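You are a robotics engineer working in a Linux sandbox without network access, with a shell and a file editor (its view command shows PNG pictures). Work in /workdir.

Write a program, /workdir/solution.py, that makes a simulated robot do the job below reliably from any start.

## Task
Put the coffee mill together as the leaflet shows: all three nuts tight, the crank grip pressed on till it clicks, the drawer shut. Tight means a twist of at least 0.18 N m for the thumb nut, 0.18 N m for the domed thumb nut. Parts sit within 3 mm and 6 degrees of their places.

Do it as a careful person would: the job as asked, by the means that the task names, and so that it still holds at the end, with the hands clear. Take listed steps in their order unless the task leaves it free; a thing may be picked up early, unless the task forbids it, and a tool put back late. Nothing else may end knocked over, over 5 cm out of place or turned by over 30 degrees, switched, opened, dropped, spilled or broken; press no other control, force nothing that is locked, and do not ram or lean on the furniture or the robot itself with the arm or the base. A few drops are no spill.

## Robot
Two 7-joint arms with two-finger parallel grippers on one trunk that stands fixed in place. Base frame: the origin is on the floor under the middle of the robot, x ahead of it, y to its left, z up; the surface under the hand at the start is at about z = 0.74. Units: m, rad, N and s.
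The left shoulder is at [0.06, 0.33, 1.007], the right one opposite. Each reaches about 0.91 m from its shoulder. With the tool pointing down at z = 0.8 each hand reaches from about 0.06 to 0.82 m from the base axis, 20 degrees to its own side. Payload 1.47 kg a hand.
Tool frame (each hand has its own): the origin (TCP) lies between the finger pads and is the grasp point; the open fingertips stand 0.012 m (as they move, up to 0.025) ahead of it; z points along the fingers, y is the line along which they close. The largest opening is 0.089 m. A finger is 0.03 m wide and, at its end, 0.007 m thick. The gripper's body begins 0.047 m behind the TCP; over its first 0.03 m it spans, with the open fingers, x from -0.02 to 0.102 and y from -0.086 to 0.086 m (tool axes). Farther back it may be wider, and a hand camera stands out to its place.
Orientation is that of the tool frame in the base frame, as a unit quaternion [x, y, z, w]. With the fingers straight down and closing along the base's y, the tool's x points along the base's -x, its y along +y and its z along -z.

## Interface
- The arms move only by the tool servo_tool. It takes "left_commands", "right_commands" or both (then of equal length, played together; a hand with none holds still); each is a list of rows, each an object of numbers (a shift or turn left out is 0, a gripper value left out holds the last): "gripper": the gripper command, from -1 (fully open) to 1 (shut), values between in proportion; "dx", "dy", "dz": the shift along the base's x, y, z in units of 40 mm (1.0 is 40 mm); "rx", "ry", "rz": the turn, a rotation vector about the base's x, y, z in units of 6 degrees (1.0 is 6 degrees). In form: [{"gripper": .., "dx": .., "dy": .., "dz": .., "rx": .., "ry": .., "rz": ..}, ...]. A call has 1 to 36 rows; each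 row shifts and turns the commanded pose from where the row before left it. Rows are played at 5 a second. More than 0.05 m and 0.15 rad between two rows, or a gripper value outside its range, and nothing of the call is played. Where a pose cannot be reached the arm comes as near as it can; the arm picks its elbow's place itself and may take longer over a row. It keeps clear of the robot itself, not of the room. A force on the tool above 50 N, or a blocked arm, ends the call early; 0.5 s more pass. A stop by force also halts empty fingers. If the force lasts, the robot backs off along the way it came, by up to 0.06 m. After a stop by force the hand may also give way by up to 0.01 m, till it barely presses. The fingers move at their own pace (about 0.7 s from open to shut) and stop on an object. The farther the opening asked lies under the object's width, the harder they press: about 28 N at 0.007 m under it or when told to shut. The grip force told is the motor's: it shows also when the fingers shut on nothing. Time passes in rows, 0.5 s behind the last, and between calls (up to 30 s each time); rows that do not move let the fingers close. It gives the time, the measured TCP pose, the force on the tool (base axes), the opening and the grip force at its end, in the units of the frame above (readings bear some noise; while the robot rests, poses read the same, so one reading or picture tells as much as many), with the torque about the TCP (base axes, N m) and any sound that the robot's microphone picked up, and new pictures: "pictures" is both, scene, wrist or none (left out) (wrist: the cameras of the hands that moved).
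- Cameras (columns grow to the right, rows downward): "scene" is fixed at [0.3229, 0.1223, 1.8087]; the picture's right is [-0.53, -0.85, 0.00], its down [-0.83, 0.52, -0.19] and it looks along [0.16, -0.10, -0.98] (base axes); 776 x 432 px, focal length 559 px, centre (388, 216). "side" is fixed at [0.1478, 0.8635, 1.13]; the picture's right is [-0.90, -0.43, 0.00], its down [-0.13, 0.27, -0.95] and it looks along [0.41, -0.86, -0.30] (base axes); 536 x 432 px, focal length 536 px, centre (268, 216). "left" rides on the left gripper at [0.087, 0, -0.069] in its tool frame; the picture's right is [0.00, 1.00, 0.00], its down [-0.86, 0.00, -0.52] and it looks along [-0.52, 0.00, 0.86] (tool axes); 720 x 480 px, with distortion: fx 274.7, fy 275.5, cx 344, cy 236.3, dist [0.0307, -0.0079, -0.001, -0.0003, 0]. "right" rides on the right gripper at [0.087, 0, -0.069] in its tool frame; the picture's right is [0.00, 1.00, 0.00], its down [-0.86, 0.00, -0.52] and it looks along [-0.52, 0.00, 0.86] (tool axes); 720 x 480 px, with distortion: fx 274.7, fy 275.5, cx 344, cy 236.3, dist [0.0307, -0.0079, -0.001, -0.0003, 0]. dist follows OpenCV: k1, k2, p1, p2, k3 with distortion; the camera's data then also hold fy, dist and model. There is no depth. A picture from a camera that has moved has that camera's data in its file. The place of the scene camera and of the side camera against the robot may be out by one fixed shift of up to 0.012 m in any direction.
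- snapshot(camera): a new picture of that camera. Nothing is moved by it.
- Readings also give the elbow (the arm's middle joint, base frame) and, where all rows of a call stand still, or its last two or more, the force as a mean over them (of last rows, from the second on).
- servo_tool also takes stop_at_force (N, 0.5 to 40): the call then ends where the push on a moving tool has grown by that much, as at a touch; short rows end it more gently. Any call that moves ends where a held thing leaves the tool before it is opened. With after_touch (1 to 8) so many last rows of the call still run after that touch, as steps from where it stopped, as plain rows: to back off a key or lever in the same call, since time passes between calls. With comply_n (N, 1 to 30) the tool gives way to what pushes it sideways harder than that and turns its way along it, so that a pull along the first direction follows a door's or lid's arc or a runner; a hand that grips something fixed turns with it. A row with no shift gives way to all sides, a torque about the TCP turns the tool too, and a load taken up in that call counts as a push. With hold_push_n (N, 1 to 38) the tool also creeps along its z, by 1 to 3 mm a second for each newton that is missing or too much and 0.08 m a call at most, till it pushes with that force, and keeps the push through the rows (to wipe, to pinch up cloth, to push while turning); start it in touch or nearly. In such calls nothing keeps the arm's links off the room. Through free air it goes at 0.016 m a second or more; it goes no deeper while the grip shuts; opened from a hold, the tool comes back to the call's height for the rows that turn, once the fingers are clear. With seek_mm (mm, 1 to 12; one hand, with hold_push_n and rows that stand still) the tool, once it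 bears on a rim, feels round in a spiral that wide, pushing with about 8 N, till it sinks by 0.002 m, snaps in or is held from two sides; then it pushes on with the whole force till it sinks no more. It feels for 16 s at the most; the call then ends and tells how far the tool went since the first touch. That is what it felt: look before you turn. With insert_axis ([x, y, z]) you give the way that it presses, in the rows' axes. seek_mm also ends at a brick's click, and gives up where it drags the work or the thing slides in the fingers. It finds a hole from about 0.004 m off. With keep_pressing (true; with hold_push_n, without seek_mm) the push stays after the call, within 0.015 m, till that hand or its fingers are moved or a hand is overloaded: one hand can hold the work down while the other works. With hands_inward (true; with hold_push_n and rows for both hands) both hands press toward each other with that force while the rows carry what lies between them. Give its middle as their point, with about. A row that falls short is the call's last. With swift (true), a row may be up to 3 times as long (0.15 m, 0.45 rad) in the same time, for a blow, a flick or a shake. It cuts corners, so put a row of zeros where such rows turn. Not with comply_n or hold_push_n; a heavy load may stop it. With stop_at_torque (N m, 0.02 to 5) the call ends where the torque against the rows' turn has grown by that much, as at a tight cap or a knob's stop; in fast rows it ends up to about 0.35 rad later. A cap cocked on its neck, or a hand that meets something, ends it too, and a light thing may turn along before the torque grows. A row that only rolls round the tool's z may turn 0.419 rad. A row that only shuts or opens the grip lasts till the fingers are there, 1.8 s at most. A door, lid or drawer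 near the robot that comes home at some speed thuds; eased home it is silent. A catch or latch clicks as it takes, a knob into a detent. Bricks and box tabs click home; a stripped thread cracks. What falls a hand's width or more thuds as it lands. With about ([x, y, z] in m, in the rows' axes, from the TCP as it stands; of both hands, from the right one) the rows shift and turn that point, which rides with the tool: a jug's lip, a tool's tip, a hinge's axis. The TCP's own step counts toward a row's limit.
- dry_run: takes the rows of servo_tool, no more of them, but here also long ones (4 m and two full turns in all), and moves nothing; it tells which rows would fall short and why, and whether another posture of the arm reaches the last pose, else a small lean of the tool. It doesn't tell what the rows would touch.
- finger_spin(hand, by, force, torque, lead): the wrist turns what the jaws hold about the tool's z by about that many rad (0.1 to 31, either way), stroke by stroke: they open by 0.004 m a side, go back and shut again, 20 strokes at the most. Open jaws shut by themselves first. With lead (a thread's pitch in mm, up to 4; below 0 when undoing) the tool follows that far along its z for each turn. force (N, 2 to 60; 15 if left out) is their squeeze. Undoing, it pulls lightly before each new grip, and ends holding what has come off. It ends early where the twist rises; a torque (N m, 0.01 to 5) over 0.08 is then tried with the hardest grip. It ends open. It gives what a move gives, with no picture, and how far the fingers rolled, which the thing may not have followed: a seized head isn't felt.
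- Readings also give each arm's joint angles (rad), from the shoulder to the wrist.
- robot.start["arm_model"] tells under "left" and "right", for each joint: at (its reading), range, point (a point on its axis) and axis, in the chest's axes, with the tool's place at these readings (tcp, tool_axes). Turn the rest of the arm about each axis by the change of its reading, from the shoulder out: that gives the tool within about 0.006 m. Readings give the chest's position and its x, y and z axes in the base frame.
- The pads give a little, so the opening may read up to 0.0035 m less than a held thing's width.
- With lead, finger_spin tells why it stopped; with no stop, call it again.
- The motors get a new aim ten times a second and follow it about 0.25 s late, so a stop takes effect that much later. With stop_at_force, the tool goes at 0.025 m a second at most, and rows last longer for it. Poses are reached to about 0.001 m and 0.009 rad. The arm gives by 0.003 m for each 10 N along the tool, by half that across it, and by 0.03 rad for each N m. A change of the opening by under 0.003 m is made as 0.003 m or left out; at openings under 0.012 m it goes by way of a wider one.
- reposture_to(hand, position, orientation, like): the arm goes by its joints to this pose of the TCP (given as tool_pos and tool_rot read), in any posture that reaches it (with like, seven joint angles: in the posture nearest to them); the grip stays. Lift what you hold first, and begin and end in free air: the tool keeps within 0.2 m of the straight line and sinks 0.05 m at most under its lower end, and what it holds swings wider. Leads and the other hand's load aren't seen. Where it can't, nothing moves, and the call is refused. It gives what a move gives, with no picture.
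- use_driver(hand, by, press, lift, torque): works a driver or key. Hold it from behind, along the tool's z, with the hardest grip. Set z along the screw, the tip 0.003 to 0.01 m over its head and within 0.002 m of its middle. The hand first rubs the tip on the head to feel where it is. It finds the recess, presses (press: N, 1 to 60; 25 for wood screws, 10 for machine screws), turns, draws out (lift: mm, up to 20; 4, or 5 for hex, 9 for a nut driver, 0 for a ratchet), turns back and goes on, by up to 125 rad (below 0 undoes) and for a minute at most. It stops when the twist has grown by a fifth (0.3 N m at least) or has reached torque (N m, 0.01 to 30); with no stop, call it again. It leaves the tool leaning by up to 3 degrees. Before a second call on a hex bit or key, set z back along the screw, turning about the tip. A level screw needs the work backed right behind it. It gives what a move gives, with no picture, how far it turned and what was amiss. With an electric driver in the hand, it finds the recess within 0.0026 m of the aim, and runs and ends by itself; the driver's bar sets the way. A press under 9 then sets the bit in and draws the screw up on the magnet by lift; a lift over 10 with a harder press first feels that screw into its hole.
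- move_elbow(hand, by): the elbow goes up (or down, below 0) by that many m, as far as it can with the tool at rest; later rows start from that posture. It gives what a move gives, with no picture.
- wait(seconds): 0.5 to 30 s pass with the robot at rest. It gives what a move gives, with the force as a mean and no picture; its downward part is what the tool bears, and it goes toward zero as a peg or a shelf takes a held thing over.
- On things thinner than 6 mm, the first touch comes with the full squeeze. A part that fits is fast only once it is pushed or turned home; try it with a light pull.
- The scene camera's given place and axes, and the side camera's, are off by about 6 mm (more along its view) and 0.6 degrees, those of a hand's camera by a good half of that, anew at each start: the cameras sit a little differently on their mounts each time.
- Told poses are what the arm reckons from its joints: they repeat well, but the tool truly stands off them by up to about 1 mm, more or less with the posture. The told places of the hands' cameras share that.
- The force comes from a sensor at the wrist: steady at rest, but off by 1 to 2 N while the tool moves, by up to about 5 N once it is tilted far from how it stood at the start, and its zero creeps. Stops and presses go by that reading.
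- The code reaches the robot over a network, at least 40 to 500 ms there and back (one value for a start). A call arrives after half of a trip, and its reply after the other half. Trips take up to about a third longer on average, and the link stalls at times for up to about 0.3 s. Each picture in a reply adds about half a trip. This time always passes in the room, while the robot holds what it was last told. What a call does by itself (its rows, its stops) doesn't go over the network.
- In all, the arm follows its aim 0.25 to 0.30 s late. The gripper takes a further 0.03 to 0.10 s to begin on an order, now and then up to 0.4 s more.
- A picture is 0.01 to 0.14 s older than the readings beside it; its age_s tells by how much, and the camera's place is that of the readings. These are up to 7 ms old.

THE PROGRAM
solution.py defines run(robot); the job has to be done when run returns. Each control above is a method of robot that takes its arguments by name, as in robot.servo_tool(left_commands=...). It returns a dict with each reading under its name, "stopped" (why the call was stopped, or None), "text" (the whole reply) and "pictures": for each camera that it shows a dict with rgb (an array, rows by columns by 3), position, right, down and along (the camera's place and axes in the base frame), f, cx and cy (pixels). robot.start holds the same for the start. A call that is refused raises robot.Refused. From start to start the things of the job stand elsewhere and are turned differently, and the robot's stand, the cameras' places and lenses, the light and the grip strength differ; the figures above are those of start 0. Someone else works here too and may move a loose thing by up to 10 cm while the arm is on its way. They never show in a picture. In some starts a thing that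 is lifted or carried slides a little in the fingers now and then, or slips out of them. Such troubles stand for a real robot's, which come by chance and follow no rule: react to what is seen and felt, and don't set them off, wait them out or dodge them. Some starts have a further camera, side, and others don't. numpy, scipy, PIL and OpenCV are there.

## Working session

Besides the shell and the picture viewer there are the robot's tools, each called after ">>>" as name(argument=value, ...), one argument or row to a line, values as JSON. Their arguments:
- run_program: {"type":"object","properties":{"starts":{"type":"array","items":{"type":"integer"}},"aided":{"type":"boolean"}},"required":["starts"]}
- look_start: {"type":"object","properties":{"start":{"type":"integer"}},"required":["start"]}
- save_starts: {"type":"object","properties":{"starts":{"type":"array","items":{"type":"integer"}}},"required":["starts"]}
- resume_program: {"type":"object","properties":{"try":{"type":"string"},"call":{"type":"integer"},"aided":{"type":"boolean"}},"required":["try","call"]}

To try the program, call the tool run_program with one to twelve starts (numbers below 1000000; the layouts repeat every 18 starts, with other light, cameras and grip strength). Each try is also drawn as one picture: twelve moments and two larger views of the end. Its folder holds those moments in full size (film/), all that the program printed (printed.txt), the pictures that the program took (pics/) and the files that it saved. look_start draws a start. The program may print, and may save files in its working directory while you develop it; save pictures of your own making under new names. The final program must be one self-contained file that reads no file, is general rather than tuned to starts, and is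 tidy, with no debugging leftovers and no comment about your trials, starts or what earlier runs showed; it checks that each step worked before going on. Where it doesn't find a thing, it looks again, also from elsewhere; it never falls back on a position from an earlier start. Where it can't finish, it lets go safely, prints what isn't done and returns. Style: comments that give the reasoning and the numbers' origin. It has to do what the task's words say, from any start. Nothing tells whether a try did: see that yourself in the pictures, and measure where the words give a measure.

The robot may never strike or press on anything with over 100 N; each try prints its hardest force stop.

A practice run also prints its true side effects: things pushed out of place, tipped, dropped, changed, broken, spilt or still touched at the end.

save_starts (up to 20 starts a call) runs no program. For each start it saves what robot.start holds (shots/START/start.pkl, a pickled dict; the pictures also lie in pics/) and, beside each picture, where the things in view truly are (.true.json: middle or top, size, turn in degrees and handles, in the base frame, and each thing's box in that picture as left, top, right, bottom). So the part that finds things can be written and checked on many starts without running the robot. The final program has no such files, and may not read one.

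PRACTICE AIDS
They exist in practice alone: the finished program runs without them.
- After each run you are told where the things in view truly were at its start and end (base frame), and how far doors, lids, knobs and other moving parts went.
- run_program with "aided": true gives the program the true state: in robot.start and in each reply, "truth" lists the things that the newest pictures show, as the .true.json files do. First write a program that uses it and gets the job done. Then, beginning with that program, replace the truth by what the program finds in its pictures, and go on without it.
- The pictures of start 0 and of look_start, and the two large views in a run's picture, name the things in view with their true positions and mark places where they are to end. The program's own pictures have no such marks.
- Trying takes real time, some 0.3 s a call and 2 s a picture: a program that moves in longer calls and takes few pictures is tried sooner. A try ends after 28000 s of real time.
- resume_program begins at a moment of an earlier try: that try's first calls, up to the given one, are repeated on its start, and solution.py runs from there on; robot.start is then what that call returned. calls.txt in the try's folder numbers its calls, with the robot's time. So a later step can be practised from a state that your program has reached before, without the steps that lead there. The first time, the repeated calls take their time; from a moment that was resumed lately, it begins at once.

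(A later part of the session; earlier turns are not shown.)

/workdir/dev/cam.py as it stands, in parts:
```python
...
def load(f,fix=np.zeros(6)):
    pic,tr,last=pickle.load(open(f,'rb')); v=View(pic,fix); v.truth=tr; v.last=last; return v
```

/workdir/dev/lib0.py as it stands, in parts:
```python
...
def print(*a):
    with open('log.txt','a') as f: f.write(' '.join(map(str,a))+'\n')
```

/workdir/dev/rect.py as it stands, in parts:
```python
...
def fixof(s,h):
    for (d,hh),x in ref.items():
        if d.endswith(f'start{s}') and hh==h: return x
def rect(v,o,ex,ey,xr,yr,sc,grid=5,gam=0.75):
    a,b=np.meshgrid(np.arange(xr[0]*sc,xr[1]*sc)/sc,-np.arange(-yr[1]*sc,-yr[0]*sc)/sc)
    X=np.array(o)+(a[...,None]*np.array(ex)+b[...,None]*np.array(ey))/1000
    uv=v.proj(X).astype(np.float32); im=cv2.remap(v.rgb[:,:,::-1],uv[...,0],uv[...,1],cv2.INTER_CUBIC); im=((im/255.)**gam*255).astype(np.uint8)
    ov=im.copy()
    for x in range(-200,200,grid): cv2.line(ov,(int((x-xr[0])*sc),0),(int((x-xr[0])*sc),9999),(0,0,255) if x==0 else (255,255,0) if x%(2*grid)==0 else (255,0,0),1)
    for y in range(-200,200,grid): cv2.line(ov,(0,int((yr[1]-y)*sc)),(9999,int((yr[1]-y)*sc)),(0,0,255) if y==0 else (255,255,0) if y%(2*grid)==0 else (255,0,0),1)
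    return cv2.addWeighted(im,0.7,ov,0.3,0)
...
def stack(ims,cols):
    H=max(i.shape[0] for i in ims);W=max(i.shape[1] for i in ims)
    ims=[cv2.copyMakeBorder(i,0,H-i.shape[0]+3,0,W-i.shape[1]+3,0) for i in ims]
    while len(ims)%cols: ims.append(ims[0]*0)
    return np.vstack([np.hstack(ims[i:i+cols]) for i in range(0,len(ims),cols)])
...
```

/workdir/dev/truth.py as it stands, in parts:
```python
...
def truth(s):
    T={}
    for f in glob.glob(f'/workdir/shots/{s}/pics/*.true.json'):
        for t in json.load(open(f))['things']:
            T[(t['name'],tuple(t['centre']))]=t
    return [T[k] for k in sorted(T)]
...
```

View /workdir/view/a.png

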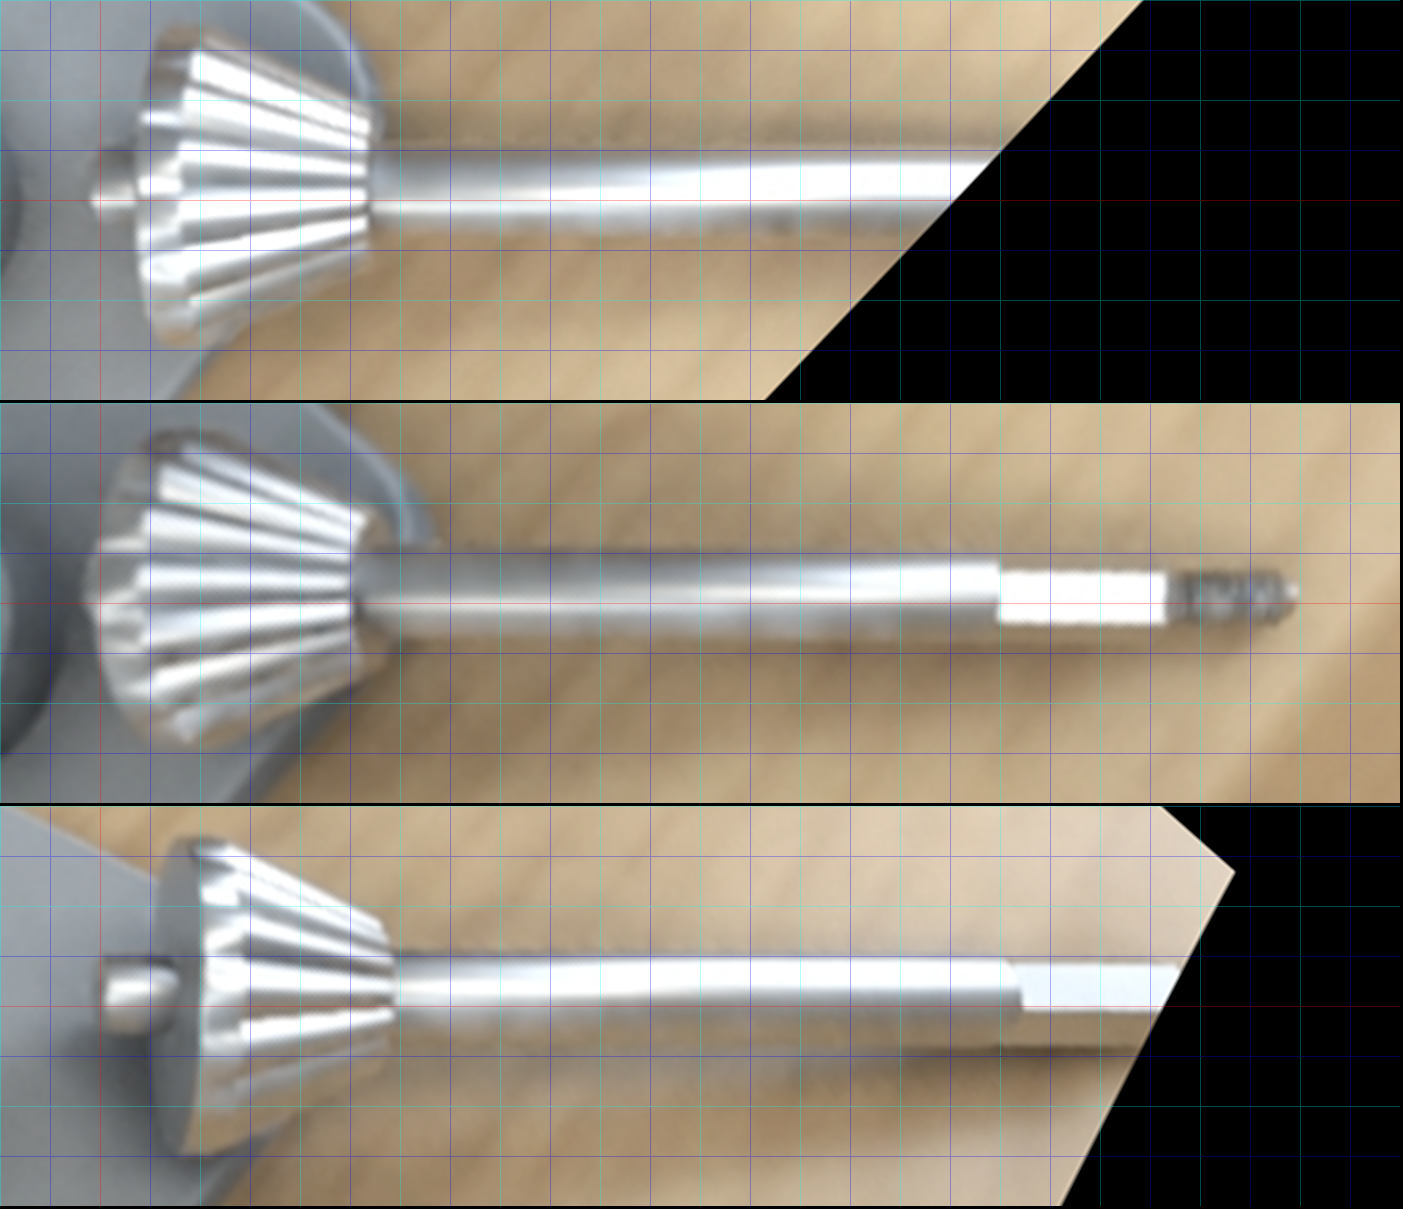

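```bash
cd /workdir; ls dev runs; cat dev/lib0.py; cat dev/cam.py; cat dev/rect.py
```

```text
dev:
ba.py
ba2.py
ba3.py
cal_ref.pkl
cam.py
e1.py
fing.py
fing2.py
lib0.py
mont.py
rect.py
sheet.py
t1.py
t2.py
truth.py

runs:
002_start6
003_start8
004_start8
005_start3
006_start0
006_start1
006_start2
006_start4
007_start10
007_start11
007_start12
007_start13
007_start16
007_start17
007_start3
007_start5
007_start6
007_start7
007_start8
007_start9
008_start14
import numpy as np, cv2, pickle, math
from scipy.spatial.transform import Rotation as Rot
DOWN=np.array([[-1.,0,0],[0,1,0],[0,0,-1]])
def Rz(a): return Rot.from_rotvec([0,0,a]).as_matrix()
def Ry(a): return Rot.from_rotvec([0,a,0]).as_matrix()
def Rx(a): return Rot.from_rotvec([a,0,0]).as_matrix()
D=np.radians
CAM=np.array([0.087,0,-0.069])
class Bot:
    def __init__(s,robot):
        s.r=robot; s.last=robot.start; s.n=0
        s.truth=robot.start.get('truth')
    def pose(s,h):
        return np.array(s.last[h+'_tool_pos']),Rot.from_quat(s.last[h+'_tool_rot']).as_matrix()
    def take(s,o):
        for k,v in o.items(): s.last[k]=v
        return o
    def rows(s,h,p,R,g=None,step=0.04,turn=0.14,nmin=1):
        p0,R0=s.pose(h)
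        d=np.array(p)-p0; w=Rot.from_matrix(R@R0.T).as_rotvec()
        n=max(nmin,int(np.ceil(np.linalg.norm(d)/step)),int(np.ceil(np.linalg.norm(w)/turn)))
        row=dict(zip(('dx','dy','dz'),map(float,d/n/0.04))); row.update(zip(('rx','ry','rz'),map(float,w/n/D(6))))
        if g is not None: row['gripper']=g
        return [dict(row) for _ in range(n)]
    def move(s,h,p,R=None,g=None,step=0.04,turn=0.14,nmin=1,**kw):
        if R is None: R=s.pose(h)[1]
        rows=s.rows(h,p,R,g,step,turn,nmin)
        while rows:
            o=s.take(s.r.servo_tool(**{h+'_commands':rows[:36]},**kw)); rows=rows[36:]
            if o['stopped']: print('stopped',o['stopped']); break
        q,Q=s.pose(h)
        print(h,'to',np.round(p,4),'err',np.round((q-p)*1000,1),np.round(np.degrees(Rot.from_matrix(Q@R.T).as_rotvec()),1),'F',o[h+'_wrist_force'],'T',o[h+'_ft_torque'],'w',o[h+'_gripper_width'],'t',o['t'])
        return o
    def snap(s,cam,name=None):
        o=s.r.snapshot(camera=cam); pic=o['pictures'][cam]
        if 'truth' in o: s.truth=o['truth']
        if name:
            cv2.imwrite(name+'.png',pic['rgb'][:,:,::-1]); pickle.dump((pic,o.get('truth'),s.last),open(name+'.pkl','wb')) if False else pickle.dump((pic,o.get('truth'),{k:v for k,v in s.last.items() if k!='pictures'}),open(name+'.pkl','wb'))
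        return pic
    def look(s,h,target,R,dist,name,off=0.0):
        along=R@np.array([-0.52,0,0.855]); down=R@np.array([-0.855,0,-0.52])
        c=np.array(target)-along*dist+down*off
        s.move(h,c-R@CAM,R)
        return s.snap(h,name)
def both(b,poses):
    rows={h:b.rows(h,*pr) for h,pr in poses.items()}; n=max(map(len,rows.values()))
    rows={h+'_commands':b.rows(h,*pr,nmin=n) for h,pr in poses.items()}
    return b.take(b.r.servo_tool(**rows))
def campose(c,yaw,tilt):
    R=Rz(D(yaw))@Ry(D(tilt))@DOWN
    return np.array(c)-R@CAM,R
def print(*a):
    with open('log.txt','a') as f: f.write(' '.join(map(str,a))+'\n')
import numpy as np, cv2, pickle
from scipy.spatial.transform import Rotation as Rot
class View:
    def __init__(s,pic,fix=np.zeros(6)):
        s.pic=pic; s.rgb=pic['rgb']
        M=np.column_stack([pic['right'],pic['down'],pic['along']]); u,_,vt=np.linalg.svd(M); s.R0=u@vt; s.p0=np.array(pic['position'],float)
        s.K=np.array([[pic['f'],0,pic['cx']],[0,pic.get('fy',pic['f']),pic['cy']],[0,0,1.]]); s.dist=np.array(pic.get('dist',np.zeros(5)),float)
        s.fix(fix)
    def fix(s,f):
        s.p=s.p0+s.R0@f[:3]; s.R=s.R0@Rot.from_rotvec(f[3:]).as_matrix()
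    def proj(s,X):
        c=(np.asarray(X)-s.p)@s.R; x=c[...,0]/c[...,2]; y=c[...,1]/c[...,2]
        k1,k2,p1,p2,k3=s.dist; r2=x*x+y*y; d=1+r2*(k1+r2*(k2+r2*k3))
        return np.stack([s.K[0,0]*(x*d+2*p1*x*y+p2*(r2+2*x*x))+s.K[0,2], s.K[1,1]*(y*d+p1*(r2+2*y*y)+2*p2*x*y)+s.K[1,2]],-1)
    def norm(s,uv):
        n=cv2.undistortPoints(np.asarray(uv,float).reshape(-1,1,2),s.K,s.dist).reshape(-1,2); return np.c_[n,np.ones(len(n))]
    def rays(s,uv): return s.norm(uv)@s.R.T
    def plane(s,uv,z):
        r=s.rays(uv); return s.p+r*((z-s.p[2])/r[:,2])[:,None]
def load(f,fix=np.zeros(6)):
    pic,tr,last=pickle.load(open(f,'rb')); v=View(pic,fix); v.truth=tr; v.last=last; return v
import sys,glob; sys.path.insert(0,'/workdir/dev')
from cam import *
ref=pickle.load(open('/workdir/dev/cal_ref.pkl','rb'))
def fixof(s,h):
    for (d,hh),x in ref.items():
        if d.endswith(f'start{s}') and hh==h: return x
def rect(v,o,ex,ey,xr,yr,sc,grid=5,gam=0.75):
    a,b=np.meshgrid(np.arange(xr[0]*sc,xr[1]*sc)/sc,-np.arange(-yr[1]*sc,-yr[0]*sc)/sc)
    X=np.array(o)+(a[...,None]*np.array(ex)+b[...,None]*np.array(ey))/1000
    uv=v.proj(X).astype(np.float32); im=cv2.remap(v.rgb[:,:,::-1],uv[...,0],uv[...,1],cv2.INTER_CUBIC); im=((im/255.)**gam*255).astype(np.uint8)
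    ov=im.copy()
    for x in range(-200,200,grid): cv2.line(ov,(int((x-xr[0])*sc),0),(int((x-xr[0])*sc),9999),(0,0,255) if x==0 else (255,255,0) if x%(2*grid)==0 else (255,0,0),1)
    for y in range(-200,200,grid): cv2.line(ov,(0,int((yr[1]-y)*sc)),(9999,int((yr[1]-y)*sc)),(0,0,255) if y==0 else (255,255,0) if y%(2*grid)==0 else (255,0,0),1)
    return cv2.addWeighted(im,0.7,ov,0.3,0)
def axisplane(v,c,ax):
    ax=np.array(ax,float)/np.linalg.norm(ax); n=np.cross(ax,v.p-c); return ax,n/np.linalg.norm(n)
def stack(ims,cols):
    H=max(i.shape[0] for i in ims);W=max(i.shape[1] for i in ims)
    ims=[cv2.copyMakeBorder(i,0,H-i.shape[0]+3,0,W-i.shape[1]+3,0) for i in ims]
    while len(ims)%cols: ims.append(ims[0]*0)
    return np.vstack([np.hstack(ims[i:i+cols]) for i in range(0,len(ims),cols)])
def tri(obs):
    A=0;b=0
    for v,uv in obs:
        r=v.rays([uv])[0]; r/=np.linalg.norm(r); M=np.eye(3)-np.outer(r,r); A=A+M; b=b+M@v.p
    return np.linalg.solve(A,b)
```

```bash
cd /workdir; cat dev/ba3.py; cat dev/e1.py; cat dev/truth.py; cat dev/mont.py; ls runs/004_start8 runs/003_start8; python -c "
import pickle;d=pickle.load(open('runs/007_start3/truth.pkl','rb'));print(d)"
```

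```text
import sys,glob; sys.path.insert(0,'/workdir/dev')
from cam import *
import ba2
from scipy.optimize import least_squares
ba2.X0,ba2.Y0,ba2.NX,ba2.NY=0.28,-0.65,620,1450
def pairs(V,R=22):
    O=[]
    for v in V:
        im,ok=ba2.ortho(v); f=im.astype(np.float32)+4; g=np.log(f.sum(2)); hp=cv2.GaussianBlur(g,(0,0),1.0)-cv2.GaussianBlur(g,(0,0),5)
        rb=np.log(f[...,0]/f[...,2]); rg=np.log(f[...,0]/f[...,1]); wood=ok&(rb>0.3)&(rg<0.45)&(f.sum(2)>170)
        O.append((hp,cv2.erode(wood.astype(np.uint8),np.ones((55,55)))))
    M=[];S=0.001
    for i in range(len(V)):
        for j in range(max(0,i-8),i):
            A=[];B=[]
            for x,y in np.argwhere((O[i][1]&O[j][1])[50:-50:25,50:-50:25])*25+50:
                r=cv2.matchTemplate(O[j][0][x-20-R:x+21+R,y-20-R:y+21+R],O[i][0][x-20:x+21,y-20:y+21],cv2.TM_CCOEFF_NORMED)
                a,b=np.unravel_index(r.argmax(),r.shape)
                if r.max()>0.7 and 0<a<2*R and 0<b<2*R:
                    H=np.array([[r[a+1,b]+r[a-1,b]-2*r[a,b],(r[a+1,b+1]+r[a-1,b-1]-r[a+1,b-1]-r[a-1,b+1])/4],[0,r[a,b+1]+r[a,b-1]-2*r[a,b]]]);H[1,0]=H[0,1]
                    if np.linalg.eigvalsh(H).max()>-0.006: continue
                    d=np.array([a-R,b-R])-np.linalg.solve(H,[(r[a+1,b]-r[a-1,b])/2,(r[a,b+1]-r[a,b-1])/2])
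                    A.append([ba2.X0+S*x,ba2.Y0+S*y,0.74]);B.append([ba2.X0+S*(x+d[0]),ba2.Y0+S*(y+d[1]),0.74])
            if len(A)>2: M.append((i,j,V[i].norm(V[i].proj(np.array(A))),V[j].norm(V[j].proj(np.array(B)))))
    return M
def solve(V,M,x0):
    I=np.concatenate([[i]*len(a) for i,j,a,b in M]);J=np.concatenate([[j]*len(a) for i,j,a,b in M]);A=np.vstack([m[2] for m in M]);B=np.vstack([m[3] for m in M])
    P0=np.array([v.p0 for v in V]);R0=np.array([v.R0 for v in V])
    def res(x):
        R=R0@Rot.from_rotvec(x[3:6]).as_matrix(); P=P0+R0@x[:3]+x[7:].reshape(-1,3)
        r=np.einsum('nij,nj->ni',R[I],A); X=P[I]+r*((x[6]-P[I,2])/r[:,2])[:,None]
        c=np.einsum('nji,nj->ni',R[J],X-P[J]); e=(c[:,:2]/c[:,2:]-B[:,:2])*275
        return np.r_[e.ravel()/0.3,x[7:]/0.0006,(x[6]-0.74)/0.0003]
    x=np.r_[x0,0.74,np.zeros(3*len(V))]
    n=2*len(I)
    for sc in (20,8,4,2,1,1,1):
        r=res(x); Jm=np.array([(res(x+1e-6*e)-r)/1e-6 for e in np.eye(len(x))]).T
        w=np.ones(len(r)); w[:n]=np.repeat(1/(1+(r[:n].reshape(-1,2)**2).sum(1)/sc**2),2)
        x-=np.linalg.solve(Jm.T@(w[:,None]*Jm)+np.diag(np.r_[[1/0.005**2]*3,[1/0.01**2]*3,np.zeros(len(x)-6)]),Jm.T@(w*r))
    return x,np.median(abs(r[:n]))*0.3,len(I)
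if __name__=='__main__':
    out={}
    for d in sorted(glob.glob('/workdir/runs/00[67]_*')):
        for h in('right','left'):
            fs=[f'{d}/s{k}_{h}.pkl' for k in(0,1,3,4)]+[f for f in sorted(glob.glob(d+'/c_*.pkl')) if (h=='left')==any(n in f for n in('c_thumb','bush','drawer','body'))]
            V=[load(f) for f in fs]
            x,e,n=solve(V[:4],pairs(V[:4]),np.zeros(6)); xs=x[:6]
            for v in V: v.fix(xs)
            x,e2,n2=solve(V,pairs(V,6),xs)
            print(d[-8:],h,np.round(x[:3]*1000,1),np.round(np.degrees(x[3:6]),2),'| d',np.round((xs-x[:6])[:3]*1000,1),np.round(np.degrees(xs-x[:6])[3:],2),n,n2,round(e2,2),np.round(x[7:].std()*1000,2),round(x[6],4),flush=True)
            out[d,h]=x[:6]
    pickle.dump(out,open('/workdir/dev/cal_ref.pkl','wb'))
def run(robot):
    b=Bot(robot)
    # right hand as a model for the left camera, and the reverse
    tc=np.array([0.45,0.0,0.92])
    k=0
    for j,(x,yr,yl,z,yaw,tilt) in enumerate([(0.42,-0.16,0.36,1.06,0,0),(0.50,-0.12,0.32,1.05,0,31),(0.58,-0.10,0.32,1.05,178,31),(0.72,-0.14,0.36,1.07,178,0)]):
        both(b,{'right':campose([x,yr,z],-yaw,tilt),'left':campose([x,yl,z],yaw,tilt)})
        for h in('right','left'): b.snap(h,f's{j}_{h}')
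    both(b,{'right':(np.array([0.4,-0.2,1.0]),Rz(D(-90))@DOWN),'left':(np.array([0.4,0.3,1.0]),Rz(D(90))@DOWN)})
    R=Rz(D(-90))@Ry(D(-59))@DOWN
    both(b,{'right':(np.array([0.4,-0.2,1.0]),Rz(D(-90))@DOWN),'left':(np.array([0.4,0.3,1.0]),Rz(D(0))@DOWN)})
    R=Rz(D(90))@Ry(D(59))@Rz(D(180))@DOWN
    R=Rx(D(-90))@DOWN
    b.move('left',[0.36,0.12,0.98],R)
    for yaw in (0,-90):
        b.move('right',[0.42,-0.05,0.97],Rz(D(yaw-2))@DOWN)
        for g in (-1,0,0.6,1):
            b.move('right',[0.42,-0.05,0.97],Rz(D(yaw-2))@DOWN,g=g,nmin=5); b.snap('left',f'f{k}'); b.snap('right',f'g{k}'); k+=1
import json,glob
def truth(s):
    T={}
    for f in glob.glob(f'/workdir/shots/{s}/pics/*.true.json'):
        for t in json.load(open(f))['things']:
            T[(t['name'],tuple(t['centre']))]=t
    return [T[k] for k in sorted(T)]
if __name__=='__main__':
    for n in ['coffee mill body','burr spindle','ring burr','red hopper','thumb nut','white bush','thrust washer','crank','domed thumb nut','crank grip','grounds drawer']:
        print(n)
        for s in range(18):
            print('  ',s,' | '.join(f"{t['centre']} y{t['yaw']:.0f} t{t['tilt']} {t['foot_top_z']}" for t in truth(s) if t['name']==n))
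    print({t['name'] for s in range(18) for t in truth(s)})
import cv2,numpy as np,sys
# mont.py out cols scale x0 y0 x1 y1 files...
out,cols,sc=sys.argv[1],int(sys.argv[2]),float(sys.argv[3]); x0,y0,x1,y1=map(int,sys.argv[4:8])
ims=[]
for f in sys.argv[8:]:
    im=cv2.imread(f)[y0:y1,x0:x1]
    im=cv2.resize(im,None,fx=sc,fy=sc,interpolation=cv2.INTER_CUBIC if sc>1 else cv2.INTER_AREA)
    cv2.putText(im,f.split('/')[-1][:-4],(4,14),0,0.5,(0,255,255),1); ims.append(im)
H=max(i.shape[0] for i in ims);W=max(i.shape[1] for i in ims)
ims=[cv2.copyMakeBorder(i,0,H-i.shape[0],0,W-i.shape[1],0) for i in ims]
while len(ims)%cols: ims.append(ims[0]*0)
cv2.imwrite(out,np.vstack([np.hstack(ims[i:i+cols]) for i in range(0,len(ims),cols)]))
runs/003_start8:
calls.txt
film
film.png
leaf0.pkl
leaf0.png
leaf1.pkl
leaf1.png
leaf2.pkl
leaf2.png
leaf3.pkl
leaf3.png
leaf4.pkl
leaf4.png
leaf5.pkl
leaf5.png
leaf6.pkl
leaf6.png
leaf7.pkl
leaf7.png
leaf8.pkl
leaf8.png
pics
printed.txt
solution.py

runs/004_start8:
body_0_0.pkl
body_0_0.png
body_0_1.pkl
body_0_1.png
bush_0_0.pkl
bush_0_0.png
bush_0_1.pkl
bush_0_1.png
calls.txt
crank_0_0.pkl
crank_0_0.png
crank_0_1.pkl
crank_0_1.png
dome_0_0.pkl
dome_0_0.png
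dome_0_1.pkl
dome_0_1.png
drawer_0_0.pkl
drawer_0_0.png
drawer_0_1.pkl
drawer_0_1.png
film
film.png
grip_0_0.pkl
grip_0_0.png
grip_0_1.pkl
grip_0_1.png
hopper_0_0.pkl
hopper_0_0.png
hopper_0_1.pkl
hopper_0_1.png
nut_0_0.pkl
nut_0_0.png
nut_0_1.pkl
nut_0_1.png
pics
printed.txt
ring_0_0.pkl
ring_0_0.png
ring_0_1.pkl
ring_0_1.png
solution.py
spindle_0_0.pkl
spindle_0_0.png
spindle_0_1.pkl
spindle_0_1.png
washer_0_0.pkl
washer_0_0.png
washer_0_1.pkl
washer_0_1.png
[{'name': 'coffee mill body', 'centre': [0.604, 0.097, 0.791], 'size': [0.145, 0.145, 0.102], 'yaw': 167.0, 'tilt': 0, 'foot_top_z': [0.74, 0.842]}, {'name': 'burr spindle', 'centre': [0.464, -0.033, 0.808], 'size': [0.032, 0.032, 0.12], 'yaw': -80.0, 'tilt': 0, 'foot_top_z': [0.748, 0.867]}, {'name': 'ring burr', 'centre': [0.577, -0.044, 0.76], 'size': [0.05, 0.05, 0.024], 'yaw': 65.0, 'tilt': 0, 'foot_top_z': [0.748, 0.772]}, {'name': 'red hopper', 'centre': [0.541, -0.295, 0.772], 'size': [0.128, 0.128, 0.048], 'yaw': -96.0, 'tilt': 0, 'foot_top_z': [0.748, 0.796]}, {'name': 'white bush', 'centre': [0.5, 0.443, 0.754], 'size': [0.018, 0.018, 0.012], 'yaw': 64.0, 'tilt': 0, 'foot_top_z': [0.748, 0.76]}, {'name': 'thrust washer', 'centre': [0.575, -0.168, 0.752], 'size': [0.038, 0.038, 0.008], 'yaw': -96.0, 'tilt': 0, 'foot_top_z': [0.748, 0.756]}, {'name': 'crank', 'centre': [0.454, -0.279, 0.764], 'size': [0.106, 0.022, 0.019], 'yaw': -96.0, 'tilt': 0, 'foot_top_z': [0.755, 0.774]}, {'name': 'grounds drawer', 'centre': [0.625, 0.41, 0.772], 'size': [0.102, 0.134, 0.048], 'yaw': -70.0, 'tilt': 0, 'foot_top_z': [0.748, 0.796]}, {'name': 'thumb nut', 'centre': [0.507, 0.385, 0.756], 'size': [0.025, 0.025, 0.016], 'yaw': -12.0, 'tilt': 0, 'foot_top_z': [0.748, 0.764]}, {'name': 'thumb nut', 'centre': [0.575, 0.282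, 0.756], 'size': [0.025, 0.025, 0.016], 'yaw': -13.0, 'tilt': 0, 'foot_top_z': [0.748, 0.764]}, {'name': 'domed thumb nut', 'centre': [0.508, -0.16, 0.759], 'size': [0.025, 0.025, 0.022], 'yaw': -100.0, 'tilt': 0, 'foot_top_z': [0.748, 0.77]}, {'name': 'crank grip', 'centre': [0.446, -0.192, 0.765], 'size': [0.03, 0.03, 0.034], 'yaw': -10.0, 'tilt': 0, 'foot_top_z': [0.748, 0.782]}, {'name': 'grey drying board', 'centre': [0.522, -0.203, 0.748], 'size': [0.34, 0.19, 0.017], 'yaw': -96.0, 'tilt': 0, 'foot_top_z': [0.74, 0.757]}, {'name': 'grey drying board', 'centre': [0.566, 0.366, 0.744], 'size': [0.2, 0.19, 0.008], 'yaw': -79.0, 'tilt': 0, 'foot_top_z': [0.74, 0.748]}, {'name': 'coffee mill leaflet', 'centre': [0.842, 0.028, 0.873], 'size': [0.42, 0.193, 0.265], 'yaw': -97.0, 'tilt': 0, 'foot_top_z': [0.74, 1.005]}]
```

View /workdir/runs/003_start8/leaf0.png

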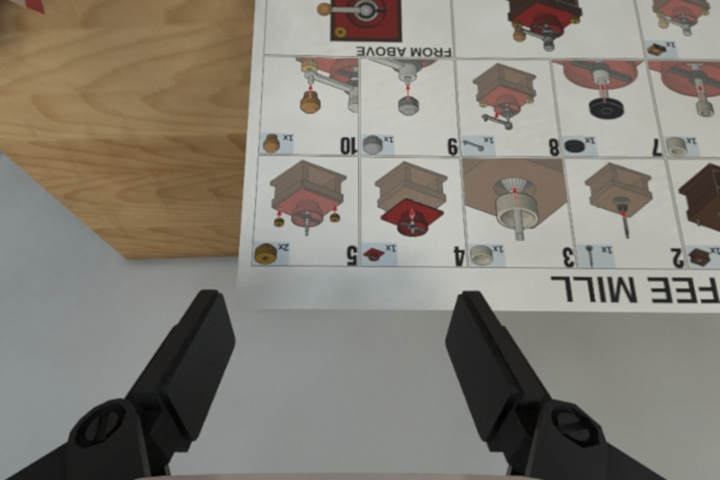

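```bash
cd /workdir; ls view; python dev/mont.py view/m.png 3 0.7 0 0 720 480 runs/004_start8/{body,hopper,drawer}_0_0.png runs/004_start8/{body,hopper,drawer}_0_1.png runs/004_start8/{crank,ring,grip}_0_1.png
```

```text
a.png
b.png
c.png
scenes0.png
scenes1.png
scenes2.png
```

View /workdir/view/m.png

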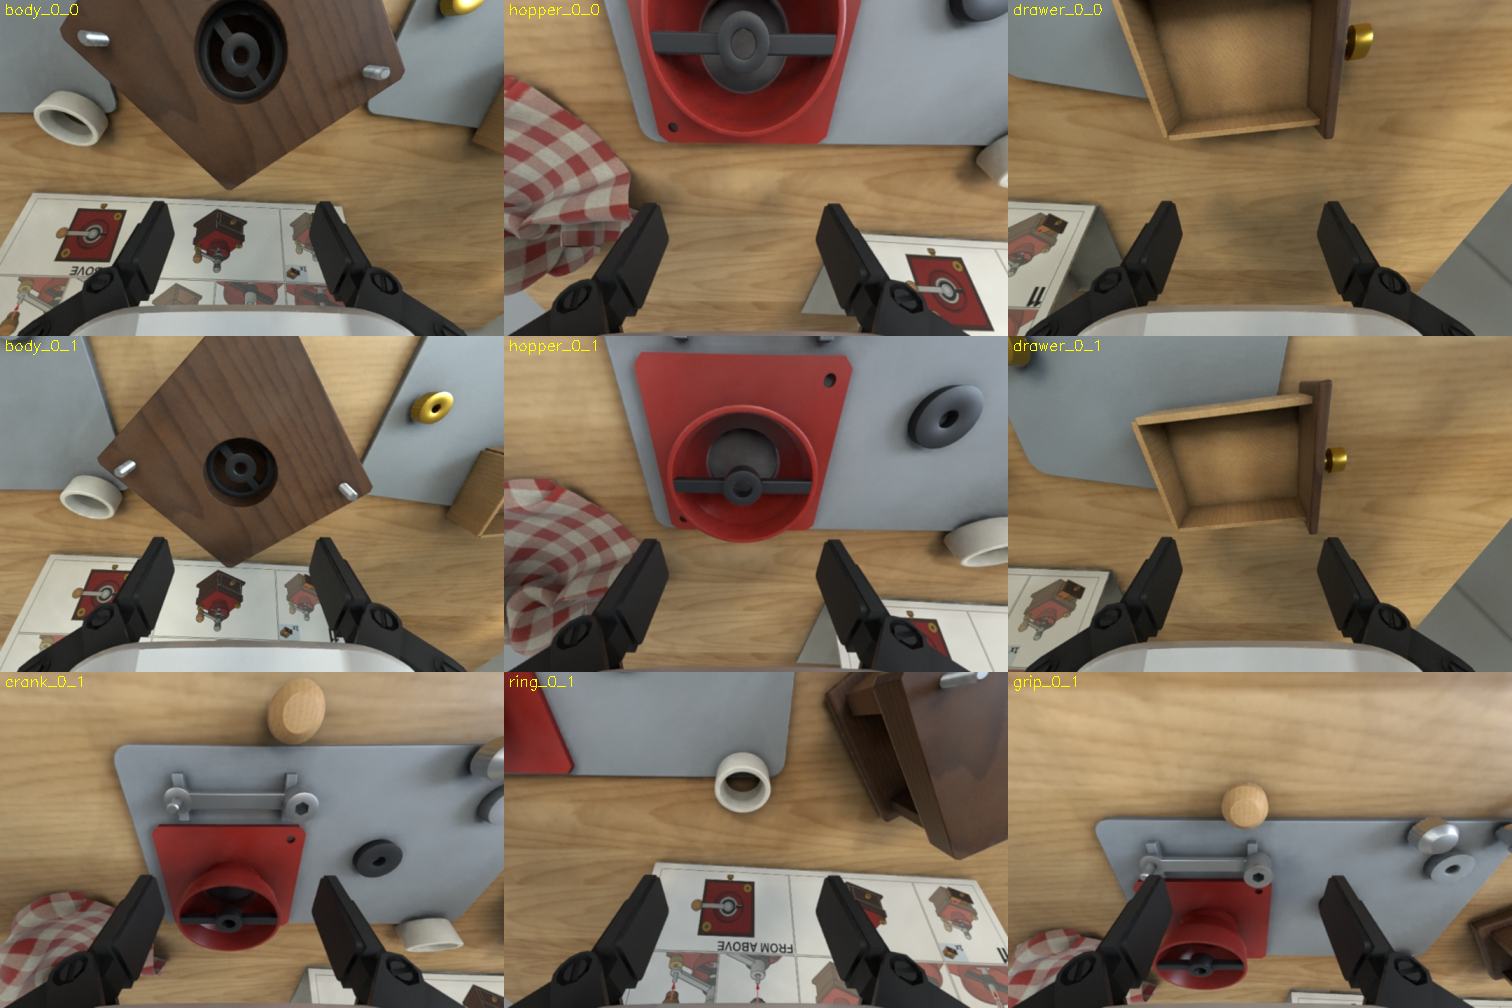

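```bash
cd /workdir; cat > dev/m1.py <<'E'
from rect import *
from truth import truth
T={t['name']:t for t in truth(8)}
d='/workdir/runs/004_start8/'
def V(n,h): return load(d+n+'.pkl',fixof(8,h))
for n,t in T.items(): print(n,t['centre'],t['yaw'],t['tilt'],t['foot_top_z'])
def ax(t):
    a=np.radians(t['yaw']); return np.array([np.cos(a),np.sin(a),0]),np.array([-np.sin(a),np.cos(a),0])
t=T['red hopper']; ex,ey=ax(t); c=np.array(t['centre'])
ims=[]
for n,z in (('hopper_0_0',0.796),('hopper_0_1',0.796),('hopper_0_0',0.752),('hopper_0_1',0.752)):
    ims.append(rect(V(n,'right'),[c[0],c[1],z],ex,ey,(-70,70),(-70,70),5))
cv2.imwrite('/workdir/view/m.png',stack(ims,2))
E
cd dev; python m1.py
```

```text
burr spindle [0.367, -0.004, 0.754] -120.0 101 [0.72, 0.788]
coffee mill body [0.532, 0.112, 0.791] 39.0 0 [0.74, 0.842]
coffee mill leaflet [0.802, 0.038, 0.873] -94.0 0 [0.74, 1.005]
crank [0.43, -0.267, 0.764] -90.0 0 [0.755, 0.774]
crank grip [0.378, -0.235, 0.757] -30.0 0 [0.74, 0.774]
domed thumb nut [0.402, -0.099, 0.759] -172.0 0 [0.748, 0.77]
grey drying board [0.507, 0.352, 0.744] -98.0 0 [0.74, 0.748]
grounds drawer [0.571, 0.43, 0.772] -173.0 0 [0.748, 0.796]
red hopper [0.518, -0.275, 0.772] -90.0 0 [0.748, 0.796]
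ring burr [0.589, -0.055, 0.759] 70.0 19 [0.737, 0.782]
thrust washer [0.487, -0.143, 0.752] 130.0 0 [0.748, 0.756]
thumb nut [0.496, 0.28, 0.756] 98.0 0 [0.748, 0.764]
white bush [0.421, 0.291, 0.754] 174.0 0 [0.748, 0.76]
```

View /workdir/view/m.png

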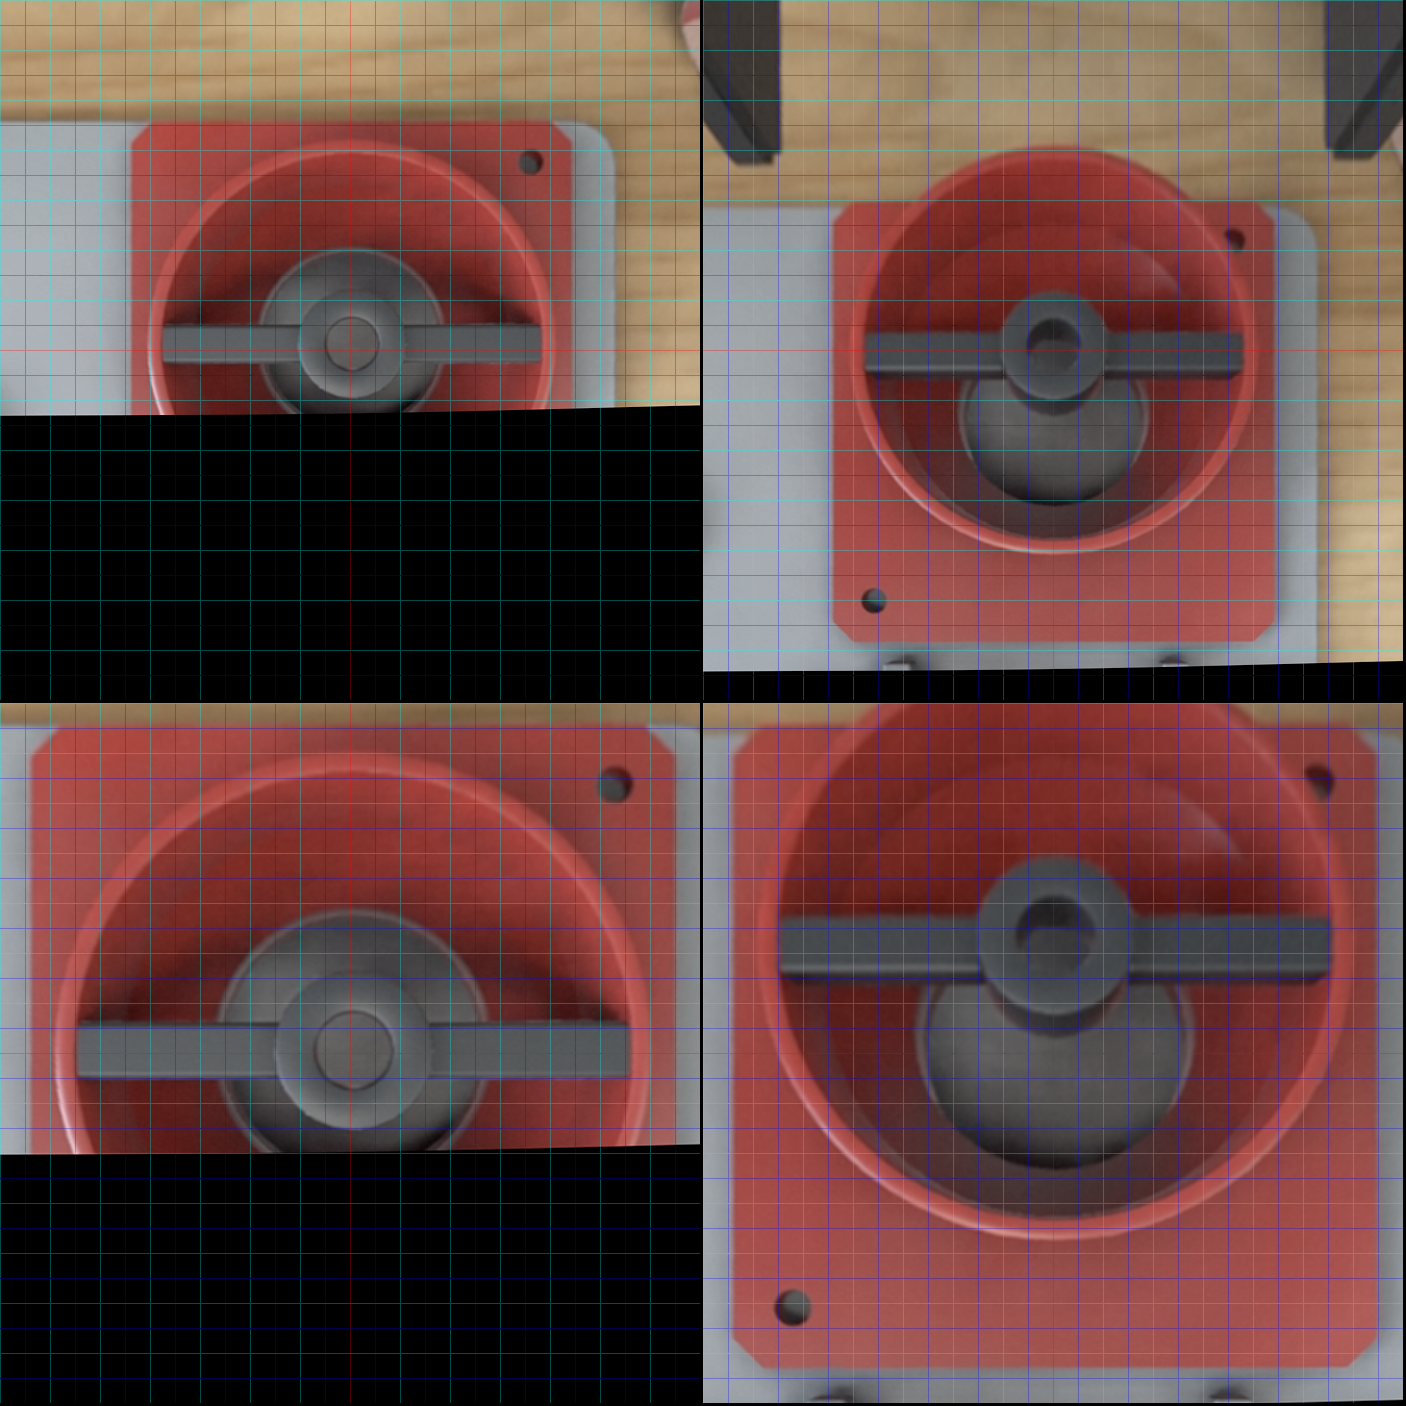

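```bash
cd /workdir/dev; cat > m0.py <<'E'
from rect import *
from truth import truth
T={t['name']:t for t in truth(8)}
d='/workdir/runs/004_start8/'
def V(n,h): return load(d+n+'.pkl',fixof(8,h))
def ax(t):
    a=np.radians(t['yaw']); return np.array([np.cos(a),np.sin(a),0]),np.array([-np.sin(a),np.cos(a),0])
Z=np.array([0,0,1.])
E
cat > m1.py <<'E'
from m0 import *
t=T['coffee mill body']; ex,ey=ax(t); c=np.array(t['centre'])
ims=[]
for n,z in (('body_0_0',0.825),('body_0_1',0.825)):
    ims.append(rect(V(n,'left'),[c[0],c[1],z],ex,ey,(-75,75),(-75,75),4.5,gam=0.55))
for n,z in (('body_0_0',0.805),('body_0_1',0.805)):
    ims.append(rect(V(n,'left'),[c[0],c[1],z],ex,ey,(-37,37),(-37,37),9,gam=0.45))
cv2.imwrite('/workdir/view/m.png',stack(ims,2))
E
python m1.py
```

```text
(no output)
```

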